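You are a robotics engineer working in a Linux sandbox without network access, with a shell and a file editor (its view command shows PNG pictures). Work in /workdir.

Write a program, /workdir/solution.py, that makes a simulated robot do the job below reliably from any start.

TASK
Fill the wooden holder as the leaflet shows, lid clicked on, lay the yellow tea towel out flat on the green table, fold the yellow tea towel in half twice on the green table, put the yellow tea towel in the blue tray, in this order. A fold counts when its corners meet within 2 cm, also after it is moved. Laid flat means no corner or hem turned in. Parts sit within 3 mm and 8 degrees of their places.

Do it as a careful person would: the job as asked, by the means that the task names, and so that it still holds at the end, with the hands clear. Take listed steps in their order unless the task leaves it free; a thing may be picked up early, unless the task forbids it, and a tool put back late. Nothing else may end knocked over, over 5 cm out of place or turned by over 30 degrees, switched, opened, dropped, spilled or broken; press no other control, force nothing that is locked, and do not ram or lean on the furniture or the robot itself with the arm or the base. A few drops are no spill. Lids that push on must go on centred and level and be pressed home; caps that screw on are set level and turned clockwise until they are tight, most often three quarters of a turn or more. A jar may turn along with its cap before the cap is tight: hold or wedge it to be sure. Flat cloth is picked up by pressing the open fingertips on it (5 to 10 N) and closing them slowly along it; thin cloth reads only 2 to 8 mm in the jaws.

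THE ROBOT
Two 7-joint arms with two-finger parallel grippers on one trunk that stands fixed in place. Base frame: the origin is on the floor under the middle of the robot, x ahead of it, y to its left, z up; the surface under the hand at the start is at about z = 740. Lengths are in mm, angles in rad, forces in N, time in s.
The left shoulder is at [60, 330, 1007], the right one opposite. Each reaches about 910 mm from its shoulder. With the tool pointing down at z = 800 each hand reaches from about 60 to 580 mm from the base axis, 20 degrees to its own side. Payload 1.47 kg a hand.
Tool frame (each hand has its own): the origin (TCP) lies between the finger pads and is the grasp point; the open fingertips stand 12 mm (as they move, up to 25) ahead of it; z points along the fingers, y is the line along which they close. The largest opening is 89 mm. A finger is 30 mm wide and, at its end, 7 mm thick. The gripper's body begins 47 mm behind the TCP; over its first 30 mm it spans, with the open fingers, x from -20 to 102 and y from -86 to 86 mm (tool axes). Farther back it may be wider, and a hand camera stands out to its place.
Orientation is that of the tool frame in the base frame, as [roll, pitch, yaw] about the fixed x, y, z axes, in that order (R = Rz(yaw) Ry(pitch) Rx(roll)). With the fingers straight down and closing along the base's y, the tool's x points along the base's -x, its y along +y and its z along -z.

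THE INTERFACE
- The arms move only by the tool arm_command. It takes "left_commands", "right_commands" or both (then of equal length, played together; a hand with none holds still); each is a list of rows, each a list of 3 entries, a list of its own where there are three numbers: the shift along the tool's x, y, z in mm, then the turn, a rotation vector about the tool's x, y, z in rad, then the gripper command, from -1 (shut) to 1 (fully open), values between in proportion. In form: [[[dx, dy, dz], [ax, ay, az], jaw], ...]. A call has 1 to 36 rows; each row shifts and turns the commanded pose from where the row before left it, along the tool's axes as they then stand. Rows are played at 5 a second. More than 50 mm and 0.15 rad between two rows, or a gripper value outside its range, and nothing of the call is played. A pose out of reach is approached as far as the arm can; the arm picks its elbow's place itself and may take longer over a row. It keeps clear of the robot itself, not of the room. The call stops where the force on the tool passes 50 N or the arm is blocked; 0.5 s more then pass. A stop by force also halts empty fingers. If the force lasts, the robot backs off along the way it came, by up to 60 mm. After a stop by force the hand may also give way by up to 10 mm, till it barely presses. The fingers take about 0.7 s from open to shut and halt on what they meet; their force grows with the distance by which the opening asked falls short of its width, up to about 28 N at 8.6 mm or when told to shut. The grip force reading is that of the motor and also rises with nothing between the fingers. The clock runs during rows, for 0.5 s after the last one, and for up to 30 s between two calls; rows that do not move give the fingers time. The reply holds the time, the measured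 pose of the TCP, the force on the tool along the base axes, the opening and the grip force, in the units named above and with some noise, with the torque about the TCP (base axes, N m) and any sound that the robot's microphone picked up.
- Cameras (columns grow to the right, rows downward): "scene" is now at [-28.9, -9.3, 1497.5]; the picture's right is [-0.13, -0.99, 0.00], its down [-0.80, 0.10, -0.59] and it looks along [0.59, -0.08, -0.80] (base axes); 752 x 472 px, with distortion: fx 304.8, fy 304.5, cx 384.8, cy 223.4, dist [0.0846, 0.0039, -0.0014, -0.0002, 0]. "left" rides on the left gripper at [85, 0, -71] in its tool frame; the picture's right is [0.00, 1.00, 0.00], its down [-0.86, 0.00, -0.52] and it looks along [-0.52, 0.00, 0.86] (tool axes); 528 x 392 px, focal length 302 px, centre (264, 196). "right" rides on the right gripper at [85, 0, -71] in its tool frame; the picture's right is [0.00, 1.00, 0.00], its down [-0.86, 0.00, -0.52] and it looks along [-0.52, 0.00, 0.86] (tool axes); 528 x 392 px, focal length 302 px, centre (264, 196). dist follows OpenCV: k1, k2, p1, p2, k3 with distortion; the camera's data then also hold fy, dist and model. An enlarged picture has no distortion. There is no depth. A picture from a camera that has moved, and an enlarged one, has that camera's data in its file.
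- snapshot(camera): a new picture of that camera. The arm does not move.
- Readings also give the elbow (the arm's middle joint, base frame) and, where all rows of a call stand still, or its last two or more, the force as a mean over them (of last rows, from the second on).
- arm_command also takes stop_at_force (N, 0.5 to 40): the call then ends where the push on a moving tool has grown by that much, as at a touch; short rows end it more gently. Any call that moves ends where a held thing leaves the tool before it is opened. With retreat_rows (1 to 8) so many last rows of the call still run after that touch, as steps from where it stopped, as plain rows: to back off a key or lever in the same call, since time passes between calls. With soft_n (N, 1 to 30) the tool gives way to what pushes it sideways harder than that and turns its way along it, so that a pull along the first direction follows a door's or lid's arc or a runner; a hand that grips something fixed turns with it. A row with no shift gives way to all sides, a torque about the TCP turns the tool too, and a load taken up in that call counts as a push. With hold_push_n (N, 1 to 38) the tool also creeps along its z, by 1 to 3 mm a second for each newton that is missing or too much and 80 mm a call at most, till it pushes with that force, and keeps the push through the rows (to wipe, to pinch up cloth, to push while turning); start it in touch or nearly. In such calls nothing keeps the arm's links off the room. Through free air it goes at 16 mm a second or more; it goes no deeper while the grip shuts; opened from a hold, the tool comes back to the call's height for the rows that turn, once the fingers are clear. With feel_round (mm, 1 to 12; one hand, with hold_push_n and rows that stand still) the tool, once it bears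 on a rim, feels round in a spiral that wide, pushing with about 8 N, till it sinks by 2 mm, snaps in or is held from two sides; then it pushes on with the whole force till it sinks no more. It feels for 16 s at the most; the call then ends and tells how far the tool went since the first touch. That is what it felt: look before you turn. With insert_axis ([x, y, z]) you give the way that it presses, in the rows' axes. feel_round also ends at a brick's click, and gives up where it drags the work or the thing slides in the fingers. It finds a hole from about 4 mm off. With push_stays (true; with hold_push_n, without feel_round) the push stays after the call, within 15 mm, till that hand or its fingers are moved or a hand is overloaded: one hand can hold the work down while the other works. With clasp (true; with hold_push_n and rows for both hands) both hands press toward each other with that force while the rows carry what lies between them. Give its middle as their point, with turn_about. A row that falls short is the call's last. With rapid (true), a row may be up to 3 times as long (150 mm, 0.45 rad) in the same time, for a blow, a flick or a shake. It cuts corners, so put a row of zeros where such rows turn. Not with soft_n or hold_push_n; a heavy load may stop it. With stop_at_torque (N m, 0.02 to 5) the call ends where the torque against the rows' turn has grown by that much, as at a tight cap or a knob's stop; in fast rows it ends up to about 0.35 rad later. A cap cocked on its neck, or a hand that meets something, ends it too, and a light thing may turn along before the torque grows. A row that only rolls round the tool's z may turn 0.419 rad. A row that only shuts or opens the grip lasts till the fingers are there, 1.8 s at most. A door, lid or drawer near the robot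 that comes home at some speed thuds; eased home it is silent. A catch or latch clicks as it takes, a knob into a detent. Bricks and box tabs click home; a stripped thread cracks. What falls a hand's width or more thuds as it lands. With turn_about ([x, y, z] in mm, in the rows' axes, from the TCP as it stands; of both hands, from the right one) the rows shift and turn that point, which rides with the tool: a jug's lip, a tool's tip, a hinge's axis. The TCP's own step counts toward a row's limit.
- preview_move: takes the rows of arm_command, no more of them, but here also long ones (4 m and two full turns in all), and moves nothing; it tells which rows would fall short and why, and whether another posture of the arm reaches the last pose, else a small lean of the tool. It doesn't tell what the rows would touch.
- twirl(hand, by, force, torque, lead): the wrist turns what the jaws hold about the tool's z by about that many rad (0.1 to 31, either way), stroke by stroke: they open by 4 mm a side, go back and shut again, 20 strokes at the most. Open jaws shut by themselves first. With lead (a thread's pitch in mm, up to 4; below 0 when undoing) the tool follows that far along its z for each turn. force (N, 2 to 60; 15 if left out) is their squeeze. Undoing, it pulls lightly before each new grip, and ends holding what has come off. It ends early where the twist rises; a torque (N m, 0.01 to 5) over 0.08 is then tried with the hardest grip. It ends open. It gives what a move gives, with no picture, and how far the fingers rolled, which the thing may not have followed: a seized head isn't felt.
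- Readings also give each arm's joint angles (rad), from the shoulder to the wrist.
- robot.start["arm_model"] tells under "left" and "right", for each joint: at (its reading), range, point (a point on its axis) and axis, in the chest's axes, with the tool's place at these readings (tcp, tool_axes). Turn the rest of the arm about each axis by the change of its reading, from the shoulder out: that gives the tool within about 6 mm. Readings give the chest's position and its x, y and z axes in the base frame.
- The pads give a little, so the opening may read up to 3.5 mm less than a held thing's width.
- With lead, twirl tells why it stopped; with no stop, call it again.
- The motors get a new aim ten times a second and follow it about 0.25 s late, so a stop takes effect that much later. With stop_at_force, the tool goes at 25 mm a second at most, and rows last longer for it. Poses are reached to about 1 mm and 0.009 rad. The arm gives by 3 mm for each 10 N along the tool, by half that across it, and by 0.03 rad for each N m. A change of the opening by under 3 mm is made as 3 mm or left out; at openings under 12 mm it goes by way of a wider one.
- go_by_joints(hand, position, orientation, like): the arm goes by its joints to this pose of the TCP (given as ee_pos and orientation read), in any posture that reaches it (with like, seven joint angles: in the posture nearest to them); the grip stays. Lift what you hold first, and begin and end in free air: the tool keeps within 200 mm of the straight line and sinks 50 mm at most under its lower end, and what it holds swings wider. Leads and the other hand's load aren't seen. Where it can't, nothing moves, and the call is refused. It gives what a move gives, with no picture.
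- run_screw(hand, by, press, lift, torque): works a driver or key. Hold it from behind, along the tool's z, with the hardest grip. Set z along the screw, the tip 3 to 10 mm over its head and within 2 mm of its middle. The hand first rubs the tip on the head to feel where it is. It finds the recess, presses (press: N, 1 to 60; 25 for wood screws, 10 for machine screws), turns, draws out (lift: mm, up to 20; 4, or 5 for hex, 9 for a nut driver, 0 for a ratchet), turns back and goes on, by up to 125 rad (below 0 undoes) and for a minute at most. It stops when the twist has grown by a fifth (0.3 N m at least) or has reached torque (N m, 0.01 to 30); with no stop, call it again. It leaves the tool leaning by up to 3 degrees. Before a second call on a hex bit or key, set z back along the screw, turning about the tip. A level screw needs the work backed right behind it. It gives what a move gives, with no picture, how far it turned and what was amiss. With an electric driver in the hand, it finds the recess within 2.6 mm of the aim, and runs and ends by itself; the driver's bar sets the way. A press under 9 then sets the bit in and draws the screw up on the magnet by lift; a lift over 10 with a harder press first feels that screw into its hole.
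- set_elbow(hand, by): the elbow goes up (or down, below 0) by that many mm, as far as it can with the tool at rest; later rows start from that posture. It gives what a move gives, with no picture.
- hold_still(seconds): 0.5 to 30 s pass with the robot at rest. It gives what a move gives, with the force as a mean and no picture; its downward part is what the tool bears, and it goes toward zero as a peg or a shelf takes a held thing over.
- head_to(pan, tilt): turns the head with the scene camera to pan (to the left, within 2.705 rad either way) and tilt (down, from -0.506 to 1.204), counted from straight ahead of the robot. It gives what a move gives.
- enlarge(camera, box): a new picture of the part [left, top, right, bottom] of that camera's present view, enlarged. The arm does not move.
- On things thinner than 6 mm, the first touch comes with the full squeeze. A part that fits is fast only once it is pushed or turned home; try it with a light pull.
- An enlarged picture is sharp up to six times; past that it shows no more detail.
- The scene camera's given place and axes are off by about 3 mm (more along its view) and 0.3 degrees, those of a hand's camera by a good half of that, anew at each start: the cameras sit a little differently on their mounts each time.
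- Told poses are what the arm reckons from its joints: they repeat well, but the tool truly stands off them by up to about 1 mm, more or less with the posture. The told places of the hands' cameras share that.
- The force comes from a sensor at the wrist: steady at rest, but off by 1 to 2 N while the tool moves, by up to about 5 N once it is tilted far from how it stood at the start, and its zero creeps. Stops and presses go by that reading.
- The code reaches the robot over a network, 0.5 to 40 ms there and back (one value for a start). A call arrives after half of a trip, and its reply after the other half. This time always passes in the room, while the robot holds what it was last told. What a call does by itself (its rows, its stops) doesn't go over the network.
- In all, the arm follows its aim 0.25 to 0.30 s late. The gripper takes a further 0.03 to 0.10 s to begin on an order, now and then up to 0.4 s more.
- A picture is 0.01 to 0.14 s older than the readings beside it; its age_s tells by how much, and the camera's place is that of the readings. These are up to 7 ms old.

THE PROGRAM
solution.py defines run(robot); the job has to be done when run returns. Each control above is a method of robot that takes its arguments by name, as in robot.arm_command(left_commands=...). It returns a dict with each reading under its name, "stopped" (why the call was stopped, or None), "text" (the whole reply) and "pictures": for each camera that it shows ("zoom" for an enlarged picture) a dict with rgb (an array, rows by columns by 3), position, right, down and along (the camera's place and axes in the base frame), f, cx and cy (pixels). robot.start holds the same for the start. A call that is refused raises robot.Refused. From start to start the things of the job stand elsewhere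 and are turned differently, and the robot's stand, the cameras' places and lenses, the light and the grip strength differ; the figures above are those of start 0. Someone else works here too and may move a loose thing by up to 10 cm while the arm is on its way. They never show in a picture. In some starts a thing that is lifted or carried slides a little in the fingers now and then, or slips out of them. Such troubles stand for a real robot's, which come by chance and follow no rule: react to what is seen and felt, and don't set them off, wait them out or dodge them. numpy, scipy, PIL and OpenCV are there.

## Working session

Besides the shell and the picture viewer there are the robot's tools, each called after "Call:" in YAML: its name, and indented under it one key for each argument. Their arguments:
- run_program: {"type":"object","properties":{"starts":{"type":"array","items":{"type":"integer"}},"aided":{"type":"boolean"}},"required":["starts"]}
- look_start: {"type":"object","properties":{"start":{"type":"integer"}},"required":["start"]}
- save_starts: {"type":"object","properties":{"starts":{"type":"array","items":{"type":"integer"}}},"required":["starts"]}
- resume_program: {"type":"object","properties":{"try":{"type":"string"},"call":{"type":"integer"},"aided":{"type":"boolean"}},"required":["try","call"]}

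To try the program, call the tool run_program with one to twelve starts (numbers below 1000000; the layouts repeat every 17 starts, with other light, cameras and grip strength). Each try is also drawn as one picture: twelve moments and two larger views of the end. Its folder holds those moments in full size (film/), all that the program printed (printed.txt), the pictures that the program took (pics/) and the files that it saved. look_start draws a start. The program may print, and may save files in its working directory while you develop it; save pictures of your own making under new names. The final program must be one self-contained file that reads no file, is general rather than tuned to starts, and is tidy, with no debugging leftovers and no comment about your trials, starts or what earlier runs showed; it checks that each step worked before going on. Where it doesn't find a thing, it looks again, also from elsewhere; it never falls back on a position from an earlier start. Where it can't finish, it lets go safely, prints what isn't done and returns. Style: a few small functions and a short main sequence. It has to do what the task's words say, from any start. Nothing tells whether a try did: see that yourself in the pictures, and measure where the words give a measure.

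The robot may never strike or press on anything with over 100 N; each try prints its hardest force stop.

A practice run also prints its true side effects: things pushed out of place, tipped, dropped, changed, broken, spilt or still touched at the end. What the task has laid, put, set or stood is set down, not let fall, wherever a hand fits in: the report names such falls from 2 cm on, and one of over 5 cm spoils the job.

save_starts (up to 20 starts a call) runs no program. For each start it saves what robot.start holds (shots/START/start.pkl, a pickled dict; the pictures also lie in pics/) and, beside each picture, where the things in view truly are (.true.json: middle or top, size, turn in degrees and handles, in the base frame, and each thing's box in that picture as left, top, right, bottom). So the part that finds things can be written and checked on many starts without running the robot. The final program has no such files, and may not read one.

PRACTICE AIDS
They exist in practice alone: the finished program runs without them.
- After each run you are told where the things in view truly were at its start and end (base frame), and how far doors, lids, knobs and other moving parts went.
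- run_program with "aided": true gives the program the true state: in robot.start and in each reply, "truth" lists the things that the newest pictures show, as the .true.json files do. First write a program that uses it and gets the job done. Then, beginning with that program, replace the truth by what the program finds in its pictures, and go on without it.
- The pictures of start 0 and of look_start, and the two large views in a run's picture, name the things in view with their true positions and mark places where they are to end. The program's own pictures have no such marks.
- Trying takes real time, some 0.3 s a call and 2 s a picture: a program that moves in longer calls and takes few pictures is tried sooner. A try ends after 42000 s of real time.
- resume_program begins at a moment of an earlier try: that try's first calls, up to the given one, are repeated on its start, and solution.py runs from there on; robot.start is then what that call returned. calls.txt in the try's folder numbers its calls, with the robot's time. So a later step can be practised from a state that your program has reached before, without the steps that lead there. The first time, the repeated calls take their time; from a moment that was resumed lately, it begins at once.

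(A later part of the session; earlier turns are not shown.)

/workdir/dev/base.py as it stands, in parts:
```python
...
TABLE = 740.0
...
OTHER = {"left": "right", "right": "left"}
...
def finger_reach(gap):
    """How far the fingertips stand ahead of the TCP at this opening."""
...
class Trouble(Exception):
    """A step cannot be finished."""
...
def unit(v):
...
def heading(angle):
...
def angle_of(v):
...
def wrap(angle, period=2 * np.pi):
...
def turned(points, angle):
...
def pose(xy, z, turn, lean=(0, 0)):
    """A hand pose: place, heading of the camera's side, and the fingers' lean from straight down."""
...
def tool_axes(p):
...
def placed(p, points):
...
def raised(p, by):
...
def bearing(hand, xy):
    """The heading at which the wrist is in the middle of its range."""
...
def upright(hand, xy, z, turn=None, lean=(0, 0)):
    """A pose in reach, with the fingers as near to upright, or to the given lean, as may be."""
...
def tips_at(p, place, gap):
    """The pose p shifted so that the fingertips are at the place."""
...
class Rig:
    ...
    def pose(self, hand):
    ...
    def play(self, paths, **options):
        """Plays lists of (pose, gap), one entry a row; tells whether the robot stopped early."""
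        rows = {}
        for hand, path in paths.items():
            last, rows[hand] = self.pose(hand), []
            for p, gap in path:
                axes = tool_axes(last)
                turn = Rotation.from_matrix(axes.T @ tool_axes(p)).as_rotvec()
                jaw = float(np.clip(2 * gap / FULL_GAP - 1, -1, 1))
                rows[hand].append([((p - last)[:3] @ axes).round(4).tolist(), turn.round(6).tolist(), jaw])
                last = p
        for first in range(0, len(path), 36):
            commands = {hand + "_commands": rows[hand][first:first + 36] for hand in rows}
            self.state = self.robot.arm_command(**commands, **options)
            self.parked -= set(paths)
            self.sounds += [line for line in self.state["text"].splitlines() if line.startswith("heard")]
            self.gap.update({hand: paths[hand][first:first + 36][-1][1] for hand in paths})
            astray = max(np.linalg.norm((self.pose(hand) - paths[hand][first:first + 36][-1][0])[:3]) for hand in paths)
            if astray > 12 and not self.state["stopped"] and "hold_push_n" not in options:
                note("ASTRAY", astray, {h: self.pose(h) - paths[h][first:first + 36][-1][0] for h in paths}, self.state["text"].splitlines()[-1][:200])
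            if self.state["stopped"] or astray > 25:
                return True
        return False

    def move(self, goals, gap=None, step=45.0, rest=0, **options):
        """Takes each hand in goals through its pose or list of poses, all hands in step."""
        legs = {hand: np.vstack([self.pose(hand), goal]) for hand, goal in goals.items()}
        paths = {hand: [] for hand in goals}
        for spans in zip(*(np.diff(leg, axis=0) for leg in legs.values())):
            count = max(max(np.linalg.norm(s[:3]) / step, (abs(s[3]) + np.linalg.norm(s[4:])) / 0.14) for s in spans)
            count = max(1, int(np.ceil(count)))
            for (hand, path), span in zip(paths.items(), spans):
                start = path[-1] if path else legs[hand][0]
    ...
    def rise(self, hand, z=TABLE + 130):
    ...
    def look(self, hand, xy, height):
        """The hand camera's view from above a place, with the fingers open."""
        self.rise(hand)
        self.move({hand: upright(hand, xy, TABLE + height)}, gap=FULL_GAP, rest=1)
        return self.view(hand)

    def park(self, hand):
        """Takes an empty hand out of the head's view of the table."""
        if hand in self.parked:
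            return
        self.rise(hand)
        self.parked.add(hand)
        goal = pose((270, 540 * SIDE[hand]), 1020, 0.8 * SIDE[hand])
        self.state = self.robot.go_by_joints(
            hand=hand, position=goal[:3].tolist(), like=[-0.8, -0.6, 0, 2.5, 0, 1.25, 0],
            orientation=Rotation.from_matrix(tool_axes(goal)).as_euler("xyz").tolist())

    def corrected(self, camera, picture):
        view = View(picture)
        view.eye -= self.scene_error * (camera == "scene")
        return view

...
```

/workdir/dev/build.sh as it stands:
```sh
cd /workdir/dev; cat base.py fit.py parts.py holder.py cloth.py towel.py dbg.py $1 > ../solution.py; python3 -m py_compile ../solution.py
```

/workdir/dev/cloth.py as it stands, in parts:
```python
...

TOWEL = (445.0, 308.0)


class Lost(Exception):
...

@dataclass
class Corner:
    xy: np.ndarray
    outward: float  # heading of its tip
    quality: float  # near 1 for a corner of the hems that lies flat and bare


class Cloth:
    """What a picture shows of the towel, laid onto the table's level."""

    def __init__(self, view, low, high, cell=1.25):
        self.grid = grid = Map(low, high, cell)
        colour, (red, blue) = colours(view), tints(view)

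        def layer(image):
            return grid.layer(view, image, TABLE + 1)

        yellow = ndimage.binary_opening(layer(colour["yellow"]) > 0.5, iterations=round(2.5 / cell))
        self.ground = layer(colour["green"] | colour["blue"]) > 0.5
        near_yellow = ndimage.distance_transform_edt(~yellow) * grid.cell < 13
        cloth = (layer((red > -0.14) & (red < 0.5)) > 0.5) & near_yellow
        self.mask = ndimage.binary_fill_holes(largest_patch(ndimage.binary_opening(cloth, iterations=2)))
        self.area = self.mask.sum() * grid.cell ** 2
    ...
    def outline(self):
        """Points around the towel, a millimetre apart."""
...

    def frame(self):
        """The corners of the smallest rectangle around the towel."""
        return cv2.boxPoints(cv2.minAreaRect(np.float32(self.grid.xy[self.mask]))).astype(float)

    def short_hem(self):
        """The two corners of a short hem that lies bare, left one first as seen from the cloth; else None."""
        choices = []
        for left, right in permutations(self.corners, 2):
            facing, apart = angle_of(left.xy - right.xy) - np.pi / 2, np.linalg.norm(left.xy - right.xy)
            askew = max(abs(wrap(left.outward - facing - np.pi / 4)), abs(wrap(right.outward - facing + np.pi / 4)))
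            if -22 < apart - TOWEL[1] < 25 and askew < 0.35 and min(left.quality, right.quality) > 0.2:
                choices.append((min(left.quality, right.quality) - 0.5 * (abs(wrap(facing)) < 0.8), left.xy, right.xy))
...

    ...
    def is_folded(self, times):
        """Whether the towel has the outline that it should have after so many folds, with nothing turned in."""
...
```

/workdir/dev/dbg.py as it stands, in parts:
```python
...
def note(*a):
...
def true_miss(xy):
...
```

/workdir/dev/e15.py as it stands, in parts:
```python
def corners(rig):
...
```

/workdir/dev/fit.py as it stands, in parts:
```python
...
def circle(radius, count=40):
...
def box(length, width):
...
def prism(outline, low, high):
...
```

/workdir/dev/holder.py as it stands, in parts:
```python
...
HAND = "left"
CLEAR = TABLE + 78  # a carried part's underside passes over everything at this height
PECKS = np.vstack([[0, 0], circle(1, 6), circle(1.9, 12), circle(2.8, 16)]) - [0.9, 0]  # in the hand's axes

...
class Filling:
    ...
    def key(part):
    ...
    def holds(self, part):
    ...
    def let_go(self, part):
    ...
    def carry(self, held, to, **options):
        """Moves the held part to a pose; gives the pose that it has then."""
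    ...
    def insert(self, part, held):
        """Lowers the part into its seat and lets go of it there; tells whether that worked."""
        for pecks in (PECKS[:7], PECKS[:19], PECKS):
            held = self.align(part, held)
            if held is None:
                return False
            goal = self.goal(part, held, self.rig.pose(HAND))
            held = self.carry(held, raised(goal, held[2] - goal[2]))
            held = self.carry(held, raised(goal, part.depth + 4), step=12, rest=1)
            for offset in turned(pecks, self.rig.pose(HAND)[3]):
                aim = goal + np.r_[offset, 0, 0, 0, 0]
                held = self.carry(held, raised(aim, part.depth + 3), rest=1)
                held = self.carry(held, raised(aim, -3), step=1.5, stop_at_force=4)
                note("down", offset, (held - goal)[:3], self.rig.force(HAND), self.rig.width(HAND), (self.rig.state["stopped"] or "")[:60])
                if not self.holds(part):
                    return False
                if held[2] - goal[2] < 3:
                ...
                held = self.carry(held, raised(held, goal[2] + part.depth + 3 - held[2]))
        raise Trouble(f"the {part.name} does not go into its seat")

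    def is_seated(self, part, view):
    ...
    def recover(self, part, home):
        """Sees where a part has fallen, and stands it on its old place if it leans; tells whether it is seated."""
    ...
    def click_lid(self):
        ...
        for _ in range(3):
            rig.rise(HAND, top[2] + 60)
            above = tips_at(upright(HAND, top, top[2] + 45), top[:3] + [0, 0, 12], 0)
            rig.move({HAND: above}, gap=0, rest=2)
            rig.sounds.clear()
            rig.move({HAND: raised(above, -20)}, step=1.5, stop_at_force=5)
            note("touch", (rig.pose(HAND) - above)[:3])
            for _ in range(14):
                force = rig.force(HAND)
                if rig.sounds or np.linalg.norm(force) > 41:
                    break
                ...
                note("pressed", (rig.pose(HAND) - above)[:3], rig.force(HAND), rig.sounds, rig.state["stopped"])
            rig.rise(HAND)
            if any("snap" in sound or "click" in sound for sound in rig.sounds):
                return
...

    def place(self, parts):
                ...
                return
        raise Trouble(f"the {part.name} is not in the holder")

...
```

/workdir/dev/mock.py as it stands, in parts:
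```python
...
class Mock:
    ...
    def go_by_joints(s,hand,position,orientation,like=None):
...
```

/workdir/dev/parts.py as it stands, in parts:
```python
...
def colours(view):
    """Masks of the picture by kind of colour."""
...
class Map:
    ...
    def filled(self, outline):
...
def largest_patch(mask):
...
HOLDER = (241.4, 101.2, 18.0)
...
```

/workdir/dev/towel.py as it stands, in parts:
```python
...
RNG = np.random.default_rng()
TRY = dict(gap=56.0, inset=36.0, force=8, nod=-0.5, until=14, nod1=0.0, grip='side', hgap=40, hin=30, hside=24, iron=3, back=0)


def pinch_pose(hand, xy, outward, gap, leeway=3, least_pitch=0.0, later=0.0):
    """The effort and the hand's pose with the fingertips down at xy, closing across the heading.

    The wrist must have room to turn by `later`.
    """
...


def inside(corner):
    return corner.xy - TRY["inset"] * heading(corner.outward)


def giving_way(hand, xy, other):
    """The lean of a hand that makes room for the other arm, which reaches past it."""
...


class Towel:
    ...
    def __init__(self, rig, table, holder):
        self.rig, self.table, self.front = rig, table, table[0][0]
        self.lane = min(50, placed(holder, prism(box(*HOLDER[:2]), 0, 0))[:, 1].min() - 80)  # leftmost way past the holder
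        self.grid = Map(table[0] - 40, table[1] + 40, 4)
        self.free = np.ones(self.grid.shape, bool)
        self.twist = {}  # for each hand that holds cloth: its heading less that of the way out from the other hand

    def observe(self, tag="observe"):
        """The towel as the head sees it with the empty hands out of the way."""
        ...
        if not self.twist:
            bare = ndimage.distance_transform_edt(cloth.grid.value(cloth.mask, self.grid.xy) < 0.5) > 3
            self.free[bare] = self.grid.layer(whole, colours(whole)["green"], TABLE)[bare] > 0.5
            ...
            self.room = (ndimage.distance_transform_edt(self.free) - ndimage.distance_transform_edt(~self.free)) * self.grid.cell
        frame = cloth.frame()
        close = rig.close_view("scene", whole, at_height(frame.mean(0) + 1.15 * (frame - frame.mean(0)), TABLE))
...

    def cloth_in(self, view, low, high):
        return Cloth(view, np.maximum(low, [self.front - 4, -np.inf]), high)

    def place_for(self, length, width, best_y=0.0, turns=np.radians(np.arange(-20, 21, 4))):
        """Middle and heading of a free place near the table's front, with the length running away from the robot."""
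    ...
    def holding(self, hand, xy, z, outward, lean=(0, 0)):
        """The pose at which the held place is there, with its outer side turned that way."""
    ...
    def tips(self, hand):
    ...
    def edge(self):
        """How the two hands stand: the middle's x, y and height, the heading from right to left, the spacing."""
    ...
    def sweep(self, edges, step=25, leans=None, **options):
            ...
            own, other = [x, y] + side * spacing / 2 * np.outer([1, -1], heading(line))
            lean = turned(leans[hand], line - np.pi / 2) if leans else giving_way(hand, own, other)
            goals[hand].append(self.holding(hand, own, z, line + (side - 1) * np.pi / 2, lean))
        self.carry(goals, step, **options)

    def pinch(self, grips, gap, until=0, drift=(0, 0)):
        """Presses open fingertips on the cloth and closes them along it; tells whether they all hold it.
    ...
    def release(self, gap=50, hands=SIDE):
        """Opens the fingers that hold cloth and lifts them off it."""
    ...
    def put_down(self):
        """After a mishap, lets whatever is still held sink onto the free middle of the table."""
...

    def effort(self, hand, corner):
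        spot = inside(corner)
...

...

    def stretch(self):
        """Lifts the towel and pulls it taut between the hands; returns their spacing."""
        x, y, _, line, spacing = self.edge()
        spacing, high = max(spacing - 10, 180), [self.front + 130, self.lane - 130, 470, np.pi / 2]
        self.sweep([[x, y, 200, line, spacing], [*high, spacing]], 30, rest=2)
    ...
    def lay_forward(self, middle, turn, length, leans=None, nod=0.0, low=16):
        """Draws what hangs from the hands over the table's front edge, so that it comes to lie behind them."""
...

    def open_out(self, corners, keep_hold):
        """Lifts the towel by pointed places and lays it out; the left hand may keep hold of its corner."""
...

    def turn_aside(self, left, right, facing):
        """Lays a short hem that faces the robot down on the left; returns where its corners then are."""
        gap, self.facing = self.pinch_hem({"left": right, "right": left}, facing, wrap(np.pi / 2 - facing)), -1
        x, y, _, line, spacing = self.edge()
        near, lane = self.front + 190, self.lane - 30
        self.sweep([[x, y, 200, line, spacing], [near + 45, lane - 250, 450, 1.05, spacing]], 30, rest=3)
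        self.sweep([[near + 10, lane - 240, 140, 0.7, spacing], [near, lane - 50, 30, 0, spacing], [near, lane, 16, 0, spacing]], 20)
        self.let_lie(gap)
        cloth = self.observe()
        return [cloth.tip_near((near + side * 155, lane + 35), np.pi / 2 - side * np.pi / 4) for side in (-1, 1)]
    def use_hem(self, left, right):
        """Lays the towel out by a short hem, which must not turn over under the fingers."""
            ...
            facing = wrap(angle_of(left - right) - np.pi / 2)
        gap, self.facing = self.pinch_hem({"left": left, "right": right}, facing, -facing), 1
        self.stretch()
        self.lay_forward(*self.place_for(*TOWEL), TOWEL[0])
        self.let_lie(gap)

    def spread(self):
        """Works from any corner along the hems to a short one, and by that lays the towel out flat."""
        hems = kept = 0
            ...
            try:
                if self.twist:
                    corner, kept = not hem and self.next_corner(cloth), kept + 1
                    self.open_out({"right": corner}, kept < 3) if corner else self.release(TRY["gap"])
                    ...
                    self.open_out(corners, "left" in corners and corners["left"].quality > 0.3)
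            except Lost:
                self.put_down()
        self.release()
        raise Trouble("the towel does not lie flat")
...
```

View /workdir/view/m.png

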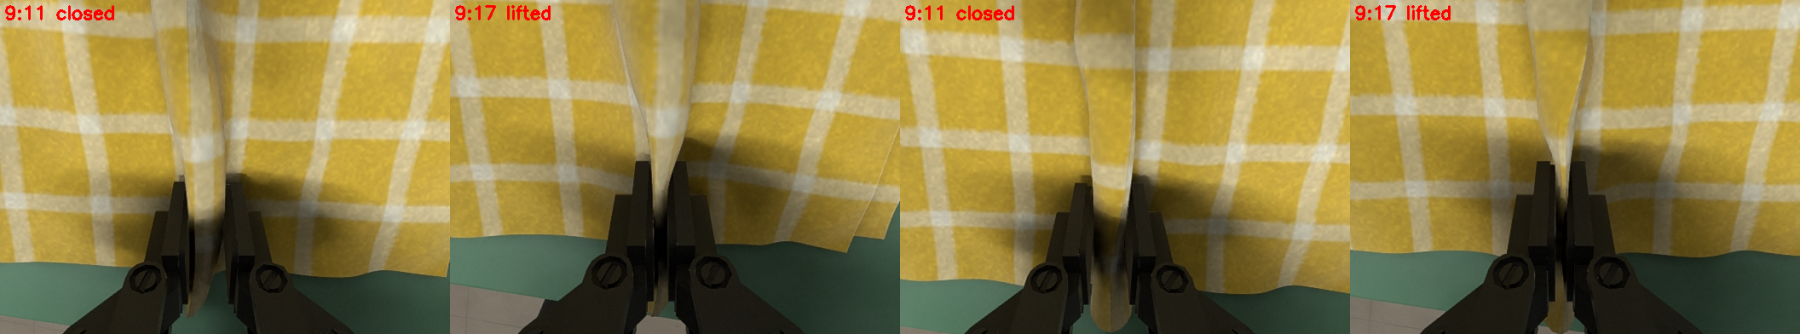

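```bash
cd /workdir/dev; cp towel.py towel3.py; cp holder.py holder0.py; python3 - <<'E'
import re
def sub(f, a, b, n=1):
    s=open(f).read(); assert s.count(a)>=1, (f, a[:60]); open(f,'w').write(s.replace(a,b,n))
def between(f, a, b, new):
    s=open(f).read(); i=s.index(a); j=s.index(b,i); open(f,'w').write(s[:i]+new+s[j:])

# ---- base: parking that cannot be refused
between('base.py','        self.rise(hand)\n        self.parked.add(hand)','    def corrected','''        self.rise(hand)
        goal = pose((270, 540 * SIDE[hand]), 1020, 0.8 * SIDE[hand])
        for _ in range(2):
            try:
                self.state = self.robot.go_by_joints(
                    hand=hand, position=goal[:3].tolist(), like=[-0.8, -0.6, 0, 2.5, 0, 1.25, 0],
                    orientation=Rotation.from_matrix(tool_axes(goal)).as_euler("xyz").tolist())
                break
            except self.robot.Refused:
                note("PARK refused")
                self.move({hand: [upright(hand, (400, 330 * SIDE[hand]), 1000), goal]})
        self.parked.add(hand)

''')
sub('base.py','''            if astray > 12 and not self.state["stopped"] and "hold_push_n" not in options:''','''            if astray > 20 and not self.state["stopped"] and "hold_push_n" not in options:''')

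# ---- holder
sub('holder.py','''PECKS = np.vstack([[0, 0], circle(1, 6), circle(1.9, 12), circle(2.8, 16)]) - [0.9, 0]  # in the hand's axes''',
'''PECKS = [np.vstack([[0, 0], circle(radius, count)]) - [0.9, 0]  # rounds of tries around a seat, in the hand's axes
         for radius, count in [(1, 4), (1.6, 7), (2.6, 11)]]''')
sub('holder.py','for pecks in (PECKS[:7], PECKS[:19], PECKS):','for pecks in PECKS:')
sub('holder.py','''        raise Trouble(f"the {part.name} does not go into its seat")
''','''        return False

    def put_back(self, part, grasp):
        """Sets a part that is still in the fingers down where it was picked up."""
        if self.holds(part):
            rig, over = self.rig, raised(grasp, CLEAR - TABLE)
            rig.move({HAND: [raised(rig.pose(HAND), max(over[2] - rig.pose(HAND)[2], 0)), over, raised(grasp, 15)]}, step=20)
            rig.move({HAND: raised(grasp, -5)}, step=3, stop_at_force=4)
            self.let_go(part)
''')
between('holder.py','            rig.rise(HAND, top[2] + 60)','            rig.move({HAND: above}, gap=0','''            rig.rise(HAND, top[2] + 60)
            above = upright(HAND, top, top[2] + 45, bearing(HAND, top) + np.pi / 2)
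            lowest = np.clip(np.linalg.norm(above[4:]) * 150, 0, 6) * unit(above[4:])  # a leaning tip bears on its edge
            above = tips_at(above, top[:3] + [*lowest, 12], 0)
''')
sub('holder.py','for _ in range(14):','for _ in range(20):')
sub('holder.py','np.linalg.norm(force) > 41','np.linalg.norm(force) > 43')
sub('holder.py','''            rig.rise(HAND)
            if any(''','''            rig.move({HAND: raised(rig.pose(HAND), 40)})
            if any(''')
between('holder.py','            if held is None:\n                self.spots','        raise Trouble(f"the {part.name} is not in','''            if held is None:
                self.spots[self.key(part)].insert(0, at[:2])
                continue
            grasp = self.rig.pose(HAND)
            try:
                seated = self.insert(part, held)
            finally:
                self.put_back(part, grasp)
            if seated or self.recover(part, at):
                self.filled.append(part)
                return
''')

# ---- cloth
sub('cloth.py','''    def frame(self):''','''    def places(self):
        """The corners, and further places all along the outline."""
        points = self.outline()
        across = turned(np.roll(points, 15, axis=0) - np.roll(points, -15, axis=0), np.pi / 2)
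        across *= np.sign(np.sum(across * (points - points.mean(0))))
        return self.corners + [Corner(xy, angle_of(way), 0.0) for xy, way in zip(points[::70], across[::70])]

    def frame(self):''')
sub('cloth.py','''            if -22 < apart - TOWEL[1] < 25 and askew < 0.35 and min(left.quality, right.quality) > 0.2:''',
'''            least = 0.1 if self.area > 0.8 * np.prod(TOWEL) else 0.2
            if -22 < apart - TOWEL[1] < 25 and askew < 0.35 and min(left.quality, right.quality) > least:''')
sub('cloth.py','''TOWEL = (445.0, 308.0)
''','''TOWEL = (445.0, 308.0)
TRUE_CORNER = 0.35  # from this quality on, a pointed place is most likely a corner of the hems
''')

# ---- towel
f='towel.py'
between(f,'TRY = dict','\n\n\ndef pinch_pose',"TRY = dict(force=8, nod=-0.5, until=14, nod1=0.0, hgap=40, hin=30, hside=24, iron=3, wider=14, apart=6, gap2=78, in2=35, carry='ridge')\nTRAY = np.array([299.0, 229.0])")
between(f,'def inside(corner):','def giving_way','''@dataclass
class Spot:
    """A place for a pinch."""
    xy: np.ndarray
    outward: float  # heading of the ridge that the fingers make, toward the towel's edge
    gap: float
    quality: float = 1.0


def spot_inside(corner):
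    """The pinch for a place of the outline. Heaped cloth seems to reach farther from the head than it does."""
    true = corner.quality > TRUE_CORNER
    inset = 31 if true else 36 + 20 * max(np.cos(corner.outward - angle_of(corner.xy)), 0)
    return Spot(corner.xy - inset * heading(corner.outward), corner.outward, 46 if true else 56, corner.quality)


def spot_on_hem(corner, away, facing):
    """The pinch at the end of a hem, with the ridge along that hem."""
    return Spot(corner - TRY["hside"] * heading(away) - TRY["hin"] * heading(facing), away, TRY["hgap"])


''')
sub(f,'''        self.lane = min(50, placed(holder, prism(box(*HOLDER[:2]), 0, 0))[:, 1].min() - 80)  # leftmost way past the holder''',
'''        self.lane = min(140, placed(holder, prism(box(*HOLDER[:2]), 0, 0))[:, 1].min() - 80)  # leftmost way past the holder''')
sub(f,'''        self.free = np.ones(self.grid.shape, bool)
''','''        self.free, self.tray, self.missed = np.ones(self.grid.shape, bool), None, []
''')
between(f,'            bare = ndimage.distance','        frame = cloth.frame()','''            self.update_map(whole, cloth)
''')
sub(f,'''    def cloth_in(self''','''    def update_map(self, view, cloth):
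        """Notes where the table is free, and where the tray stands. What the towel hides stays as it was."""
        grid, (low, high), colour = self.grid, self.table, colours(view)
        bare = ndimage.distance_transform_edt(cloth.grid.value(cloth.mask, grid.xy) < 0.5) > 3
        self.free[bare] = grid.layer(view, colour["green"], TABLE)[bare] > 0.5
        inside = np.minimum(grid.xy - low, high - grid.xy).min(-1)
        free = self.free | (inside < 10)
        self.clear = (ndimage.distance_transform_edt(free) - ndimage.distance_transform_edt(~free)) * grid.cell
        self.room = np.minimum(self.clear, inside)
        blue = largest_patch(ndimage.binary_opening(grid.layer(view, colour["blue"], TABLE + 22) > 0.5))
        if blue.sum() * grid.cell ** 2 > 0.85 * TRAY.prod():
            frame = cv2.boxPoints(cv2.minAreaRect(np.float32(grid.xy[blue]))).astype(float)
            self.tray = frame.mean(0), angle_of(max(frame[1] - frame[0], frame[2] - frame[1], key=np.linalg.norm))
        if self.tray:
            self.clear = np.maximum(self.clear, self.depth_in_tray(grid.xy) - 12)

    def depth_in_tray(self, points):
        middle, turn = self.tray
        return (TRAY / 2 - abs(turned(points - middle, -turn))).min(-1)

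    def cloth_in(self''')
sub(f,'''            lean = turned(leans[hand], line - np.pi / 2) if leans else giving_way(hand, own, other)
''','''            lean = giving_way(hand, own, other) + np.clip((245 - spacing) / 150, 0, 0.4) * unit(other - own)
            lean = turned(leans[hand], line - np.pi / 2) if leans else lean
''')
between(f,'    def effort(self','    def stretch(self','''    def plan(self, hand, spot):
        """The effort and the pose of a pinch from which the hand can turn the ridge to its own side."""
        true = spot.quality > TRUE_CORNER
        effort, p = pinch_pose(hand, spot.xy, spot.outward, spot.gap, 1 if true else 3,
                               later=true * wrap(SIDE[hand] * np.pi / 2 - spot.outward))
        if p is not None:
            fingers = spot.xy + np.outer([-1, 0, 1], (spot.gap / 2 + 4) * heading(p[3] + np.pi / 2))
            effort += 30 * (self.grid.value(self.clear, fingers).min() < 13 or fingers[:, 0].min() < self.front + 8)
            effort += 20 * sum(np.linalg.norm(spot.xy - xy) < 30 for xy in self.missed)
        return effort, p

    def choose_spots(self, cloth, chance):
        """Places for the hands: far apart, and best of all a true corner for the left one."""
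        depth = ndimage.distance_transform_edt(cloth.mask) * cloth.grid.cell
        spots = [spot for spot in map(spot_inside, cloth.places()) if cloth.grid.value(depth, spot.xy[None])[0] > 12]
        worth = {(hand, k): 0.7 * np.tanh(3 * spot.quality) - 0.15 * self.plan(hand, spot)[0] + chance * RNG.random()
                 for hand in SIDE for k, spot in enumerate(spots)}
        choices = [(value - 1.5, {hand: spots[k]}) for (hand, k), value in worth.items()]
        for (i, a), (j, b) in permutations(enumerate(spots), 2):
            line, apart = angle_of(a.xy - b.xy), np.linalg.norm(a.xy - b.xy)
            if apart > 185 and np.sin(line) > -0.2:
                value = 2.5 * (a.quality > TRUE_CORNER) + 0.003 * min(apart, 330) + 0.3 * np.sin(line)
                choices.append((value + worth["left", i] + worth["right", j], {"left": a, "right": b}))
        value, chosen = max(choices, key=lambda choice: choice[0], default=(-np.inf, None))
        if value == -np.inf:
            raise Trouble("the towel is out of reach")
        return chosen

    def pinch_spots(self, spots):
        """Pinches up places of the towel, the nearer one first."""
        for hand in sorted(spots, key=lambda hand: spots[hand].xy[0]):
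            spot = spots[hand]
            note("pinch", hand, spot.xy, spot.quality, spot.outward, true_miss(spot.xy + 33 * heading(spot.outward)))
            p = self.plan(hand, spot)[1]
            self.rig.move({hand: upright(hand, p, TABLE + 140, p[3])}, gap=spot.gap)
            self.missed.append(spot.xy)
            if not self.pinch({hand: (p, spot.outward)}, spot.gap):
                raise Lost
            self.missed.pop()
            outward = spot.outward
            if spot.quality < TRUE_CORNER:
                self.twist[hand], outward = -1.3 * SIDE[hand], SIDE[hand] * np.pi / 2
            if len(self.twist) < len(spots):
                lean = giving_way(hand, spot.xy, spots[OTHER[hand]].xy) - [0, 0.2 * SIDE[hand]]
                self.carry({hand: self.holding(hand, spot.xy, 22, outward, lean)})
        self.missed.clear()

''')
sub(f,'[self.front + 130, self.lane - 130, 470, np.pi / 2]','[self.front + 130, min(self.lane - 130, -40), 470, np.pi / 2]')
between(f,'    def open_out(self','    def turn_aside(self','''    def open_out(self, spots, keep_hold):
        """Lifts the towel by these places and lays it out; the left hand may keep hold of its corner."""
        self.pinch_spots(spots)
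        if len(self.twist) == 1:
            hand, = self.twist
            self.carry({hand: self.holding(hand, self.tips(hand)[:2], 200, SIDE[hand] * np.pi / 2)})
            return self.put_down()
        spacing = self.stretch()
        if spacing < 280:
            self.lay_forward(*self.place_for(*TOWEL), TOWEL[0])
        else:
            length = np.interp(spacing, [280, 380], [420, 340])
            self.lay_forward(np.array([self.front + 35 + length / 2, self.lane - spacing / 2]), 0, length, low=42)
        self.release(56, ["right"] if keep_hold else SIDE)
        if keep_hold:
            self.carry({"left": self.holding("left", self.tips("left")[:2], 30, np.pi / 2, np.array([0, -0.35]))})

    def next_corner(self, cloth):
        """The pinch at the other end of the hem that leaves the left hand on the left, or None."""
        held, ends = self.tips("left")[:2], []
        for corner in cloth.corners:
            away, way = np.linalg.norm(corner.xy - held), angle_of(corner.xy - held)
            fits = corner.quality > 0.2 and 170 < away < 460 and abs(wrap(way - corner.outward - np.pi / 4)) < 0.5
            if corner.quality > 0.15:
                note("    next?", corner.xy, corner.quality, away, wrap(way - corner.outward), fits)
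            if fits:
                ends.append((wrap(way - np.pi), spot_on_hem(corner.xy, corner.outward + np.pi / 4, corner.outward - np.pi / 4)))
        spot = min(ends, key=lambda end: end[0], default=(0, None))[1]
        return spot if spot and self.plan("right", spot)[0] < 20 else None

    def pinch_hem(self, corners, facing, later):
        """Pinches both corners of a short hem, with wrists that can then turn by `later`."""
        rig, grips = self.rig, {}
        for hand in sorted(corners, key=lambda hand: corners[hand][0]):
            xy, other = corners[hand], corners[OTHER[hand]]
            spot = spot_on_hem(xy, angle_of(xy - other), facing)
            note("pinch", hand, xy, 1.0, true_miss(xy))
            p = pinch_pose(hand, spot.xy, spot.outward, spot.gap, 0, 0.4 * (other[0] - xy[0] > 200), later)[1]
            if p is None:
                note("NOT IN REACH")
                raise Lost
            rig.move({hand: [upright(hand, p, TABLE + 140, p[3], p[4:]), raised(p, 40)]}, gap=spot.gap)
            grips[hand] = p, spot.outward
        if not self.pinch(grips, spot.gap):
            raise Lost

    def iron(self, gap, shifts, force=3):
        """Sets the held ridges on the table and opens the fingers along them, while each hand makes its shift."""
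        rig = self.rig
        rig.move({hand: raised(rig.pose(hand), -self.tips(hand)[2] - 6) for hand in shifts}, step=4, stop_at_force=2)
        rig.play({hand: [(rig.pose(hand) + np.r_[shift * g / gap, finger_reach(g) - finger_reach(0), 0, 0, 0], g)
                         for g in np.linspace(0, gap, 1 + int(gap / 8))] for hand, shift in shifts.items()}, hold_push_n=force)
        self.release(gap)

    def let_lie(self, facing):
        """Lets go of a hem so that it unrolls the way it faces."""
        gap, line = TRY["hgap"] + TRY["wider"], heading(self.edge()[3])
        self.iron(gap, {hand: gap / 2 * heading(facing) + TRY["apart"] * side * line for hand, side in SIDE.items()})

''')
sub(f,'''        gap, self.facing = self.pinch_hem({"left": right, "right": left}, facing, wrap(np.pi / 2 - facing)), -1
''','''        self.pinch_hem({"left": right, "right": left}, facing, wrap(np.pi / 2 - facing))
''')
sub(f,'near, lane = self.front + 190, self.lane - 30','near, lane = self.front + 190, min(self.lane - 30, 20)')
sub(f,'''        self.let_lie(gap)
        cloth = self.observe()''','''        self.let_lie(np.pi / 2)
        cloth = self.observe()''')
between(f,'        gap, self.facing = self.pinch_hem({"left": left','    def spread(self','''        self.pinch_hem({"left": left, "right": right}, facing, -facing)
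        self.stretch()
        middle, turn = self.place_for(*TOWEL)
        self.lay_forward(middle, turn, TOWEL[0])
        self.let_lie(turn)

''')
between(f,'                if self.twist:\n                    corner, kept','            except Lost:\n                self.put_down()\n        self.release()','''                if cloth.is_folded(0) and not self.twist:
                    return cloth
                if hem:
                    hems += 1
                    self.release(56)
                    self.rig.park("left")
                    self.use_hem(*hem)
                elif self.twist:
                    spot, kept = self.next_corner(cloth), kept + 1
                    self.open_out({"right": spot}, kept < 3) if spot else self.release(56)
                else:
                    spots, hems, kept = self.choose_spots(cloth, min(0.05 * attempt, 0.5)), 0, 0
                    self.open_out(spots, len(spots) == 2 and spots["left"].quality > TRUE_CORNER)
''')
E
grep -n "def circle" -A4 fit.py; sed -n '/# -- folding/,$p' towel.py | head -5; cat mock.py | head -40; cat /tmp/t2.py
```

```text
5:def circle(radius, count=40):
6-    return radius * heading(np.arange(count) * 2 * np.pi / count).T
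7-
8-
9-def box(length, width):
    # -- folding

    def aim(self, hand, side, p):
        """Finds the middle of a side again with the hand's camera, and corrects the pose p for it."""
        if p is None:
"""Kinematic stand-in that only catches exceptions."""
import os, sys, pickle, numpy as np
from scipy.spatial.transform import Rotation as R
os.makedirs('/tmp/mock',exist_ok=True); os.chdir('/tmp/mock')
for f in ('notes.txt','log.pkl'):
    if os.path.exists(f): os.remove(f)
exec(open('/workdir/solution.py').read())
def loadlog(run):
    out=[]
    with open(f'/workdir/runs/{run}/log.pkl','rb') as f:
        while True:
            try: out.append(pickle.load(f))
            except EOFError: return out
class Mock:
    Refused=Exception
    def __init__(s,pics):
        s.st=pickle.load(open('/workdir/shots/8/start.pkl','rb')); s.st['stopped']=None; s.st['text']=''; s.start=dict(s.st); s.pics=pics; s.k=0
    def pic(s):
        d=s.pics[min(s.k,len(s.pics)-1)]
        p=dict(rgb=d['rgb'],position=d['eye'],right=d['axes'][0],down=d['axes'][1],along=d['axes'][2],f=d['focal'][0],cx=d['centre'][0]+.5,cy=d['centre'][1]+.5)
        if d['k1']: p['dist']=[d['k1']]
        return dict(s.st,pictures={k:p for k in('scene','left','right','zoom')})
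    def snapshot(s,camera): return s.pic()
    def enlarge(s,camera,box): return s.pic()
    def go_by_joints(s,hand,position,orientation,like=None):
        s.st[hand+'_ee_pos']=position; s.st[hand+'_orientation']=orientation; s.st[hand+'_joint angles']=[0]*7; s.k+=0; return dict(s.st)
    def arm_command(s,**kw):
        for h in('left','right'):
            rows=kw.get(h+'_commands')
            if not rows: continue
            assert len(rows)<=36
            if kw.get('stop_at_force')==3: rows=rows[:1]
            p=np.array(s.st[h+'_ee_pos']); r=R.from_euler('xyz',s.st[h+'_orientation'])
            for d,a,j in rows:
                assert np.linalg.norm(d)<=50 and np.linalg.norm(a)<=.15,(d,a)
                p=p+r.apply(d); r=r*R.from_rotvec(a)
            s.st[h+'_ee_pos']=p.tolist(); s.st[h+'_orientation']=r.as_euler('xyz').tolist(); s.st[h+'_grip_width']=max(2.5,(j+1)*44.5)
        return dict(s.st)
exec(open('/workdir/dev/mock.py').read())
L=loadlog('010_start9')
H=[d for d in L if d['tag']=='compare'][-1]['holder']
m=Tap(Mock([d for d in L if d['tag']=='peek laid'][-1:])); rig=Rig(m)
table=(np.array([425.,-690]),np.array([1105.,490])); t=Towel(rig,table,H); t.observe()
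m._r.pics=[d for d in L if d['n']==324]
c=Cloth(rig.view('scene'),*table); hem=c.short_hem(); print(hem)
t.use_hem(*hem)
l=Corner(np.array([450,30.]),2.35,.7); r=Corner(np.array([770,30.]),.78,.7)
for g in('side','diag'):
    TRY.update(grip=g,iron=3,back=10); t.use_hem(l,r)
t.open_out(t.choose_corners(c,0),True); print(t.twist); t.next_corner(c) ; t.open_out({'right':hem[0]},False); t.open_out({'right':hem[0]},False)
print(open('notes.txt').read()[-3500:])
```

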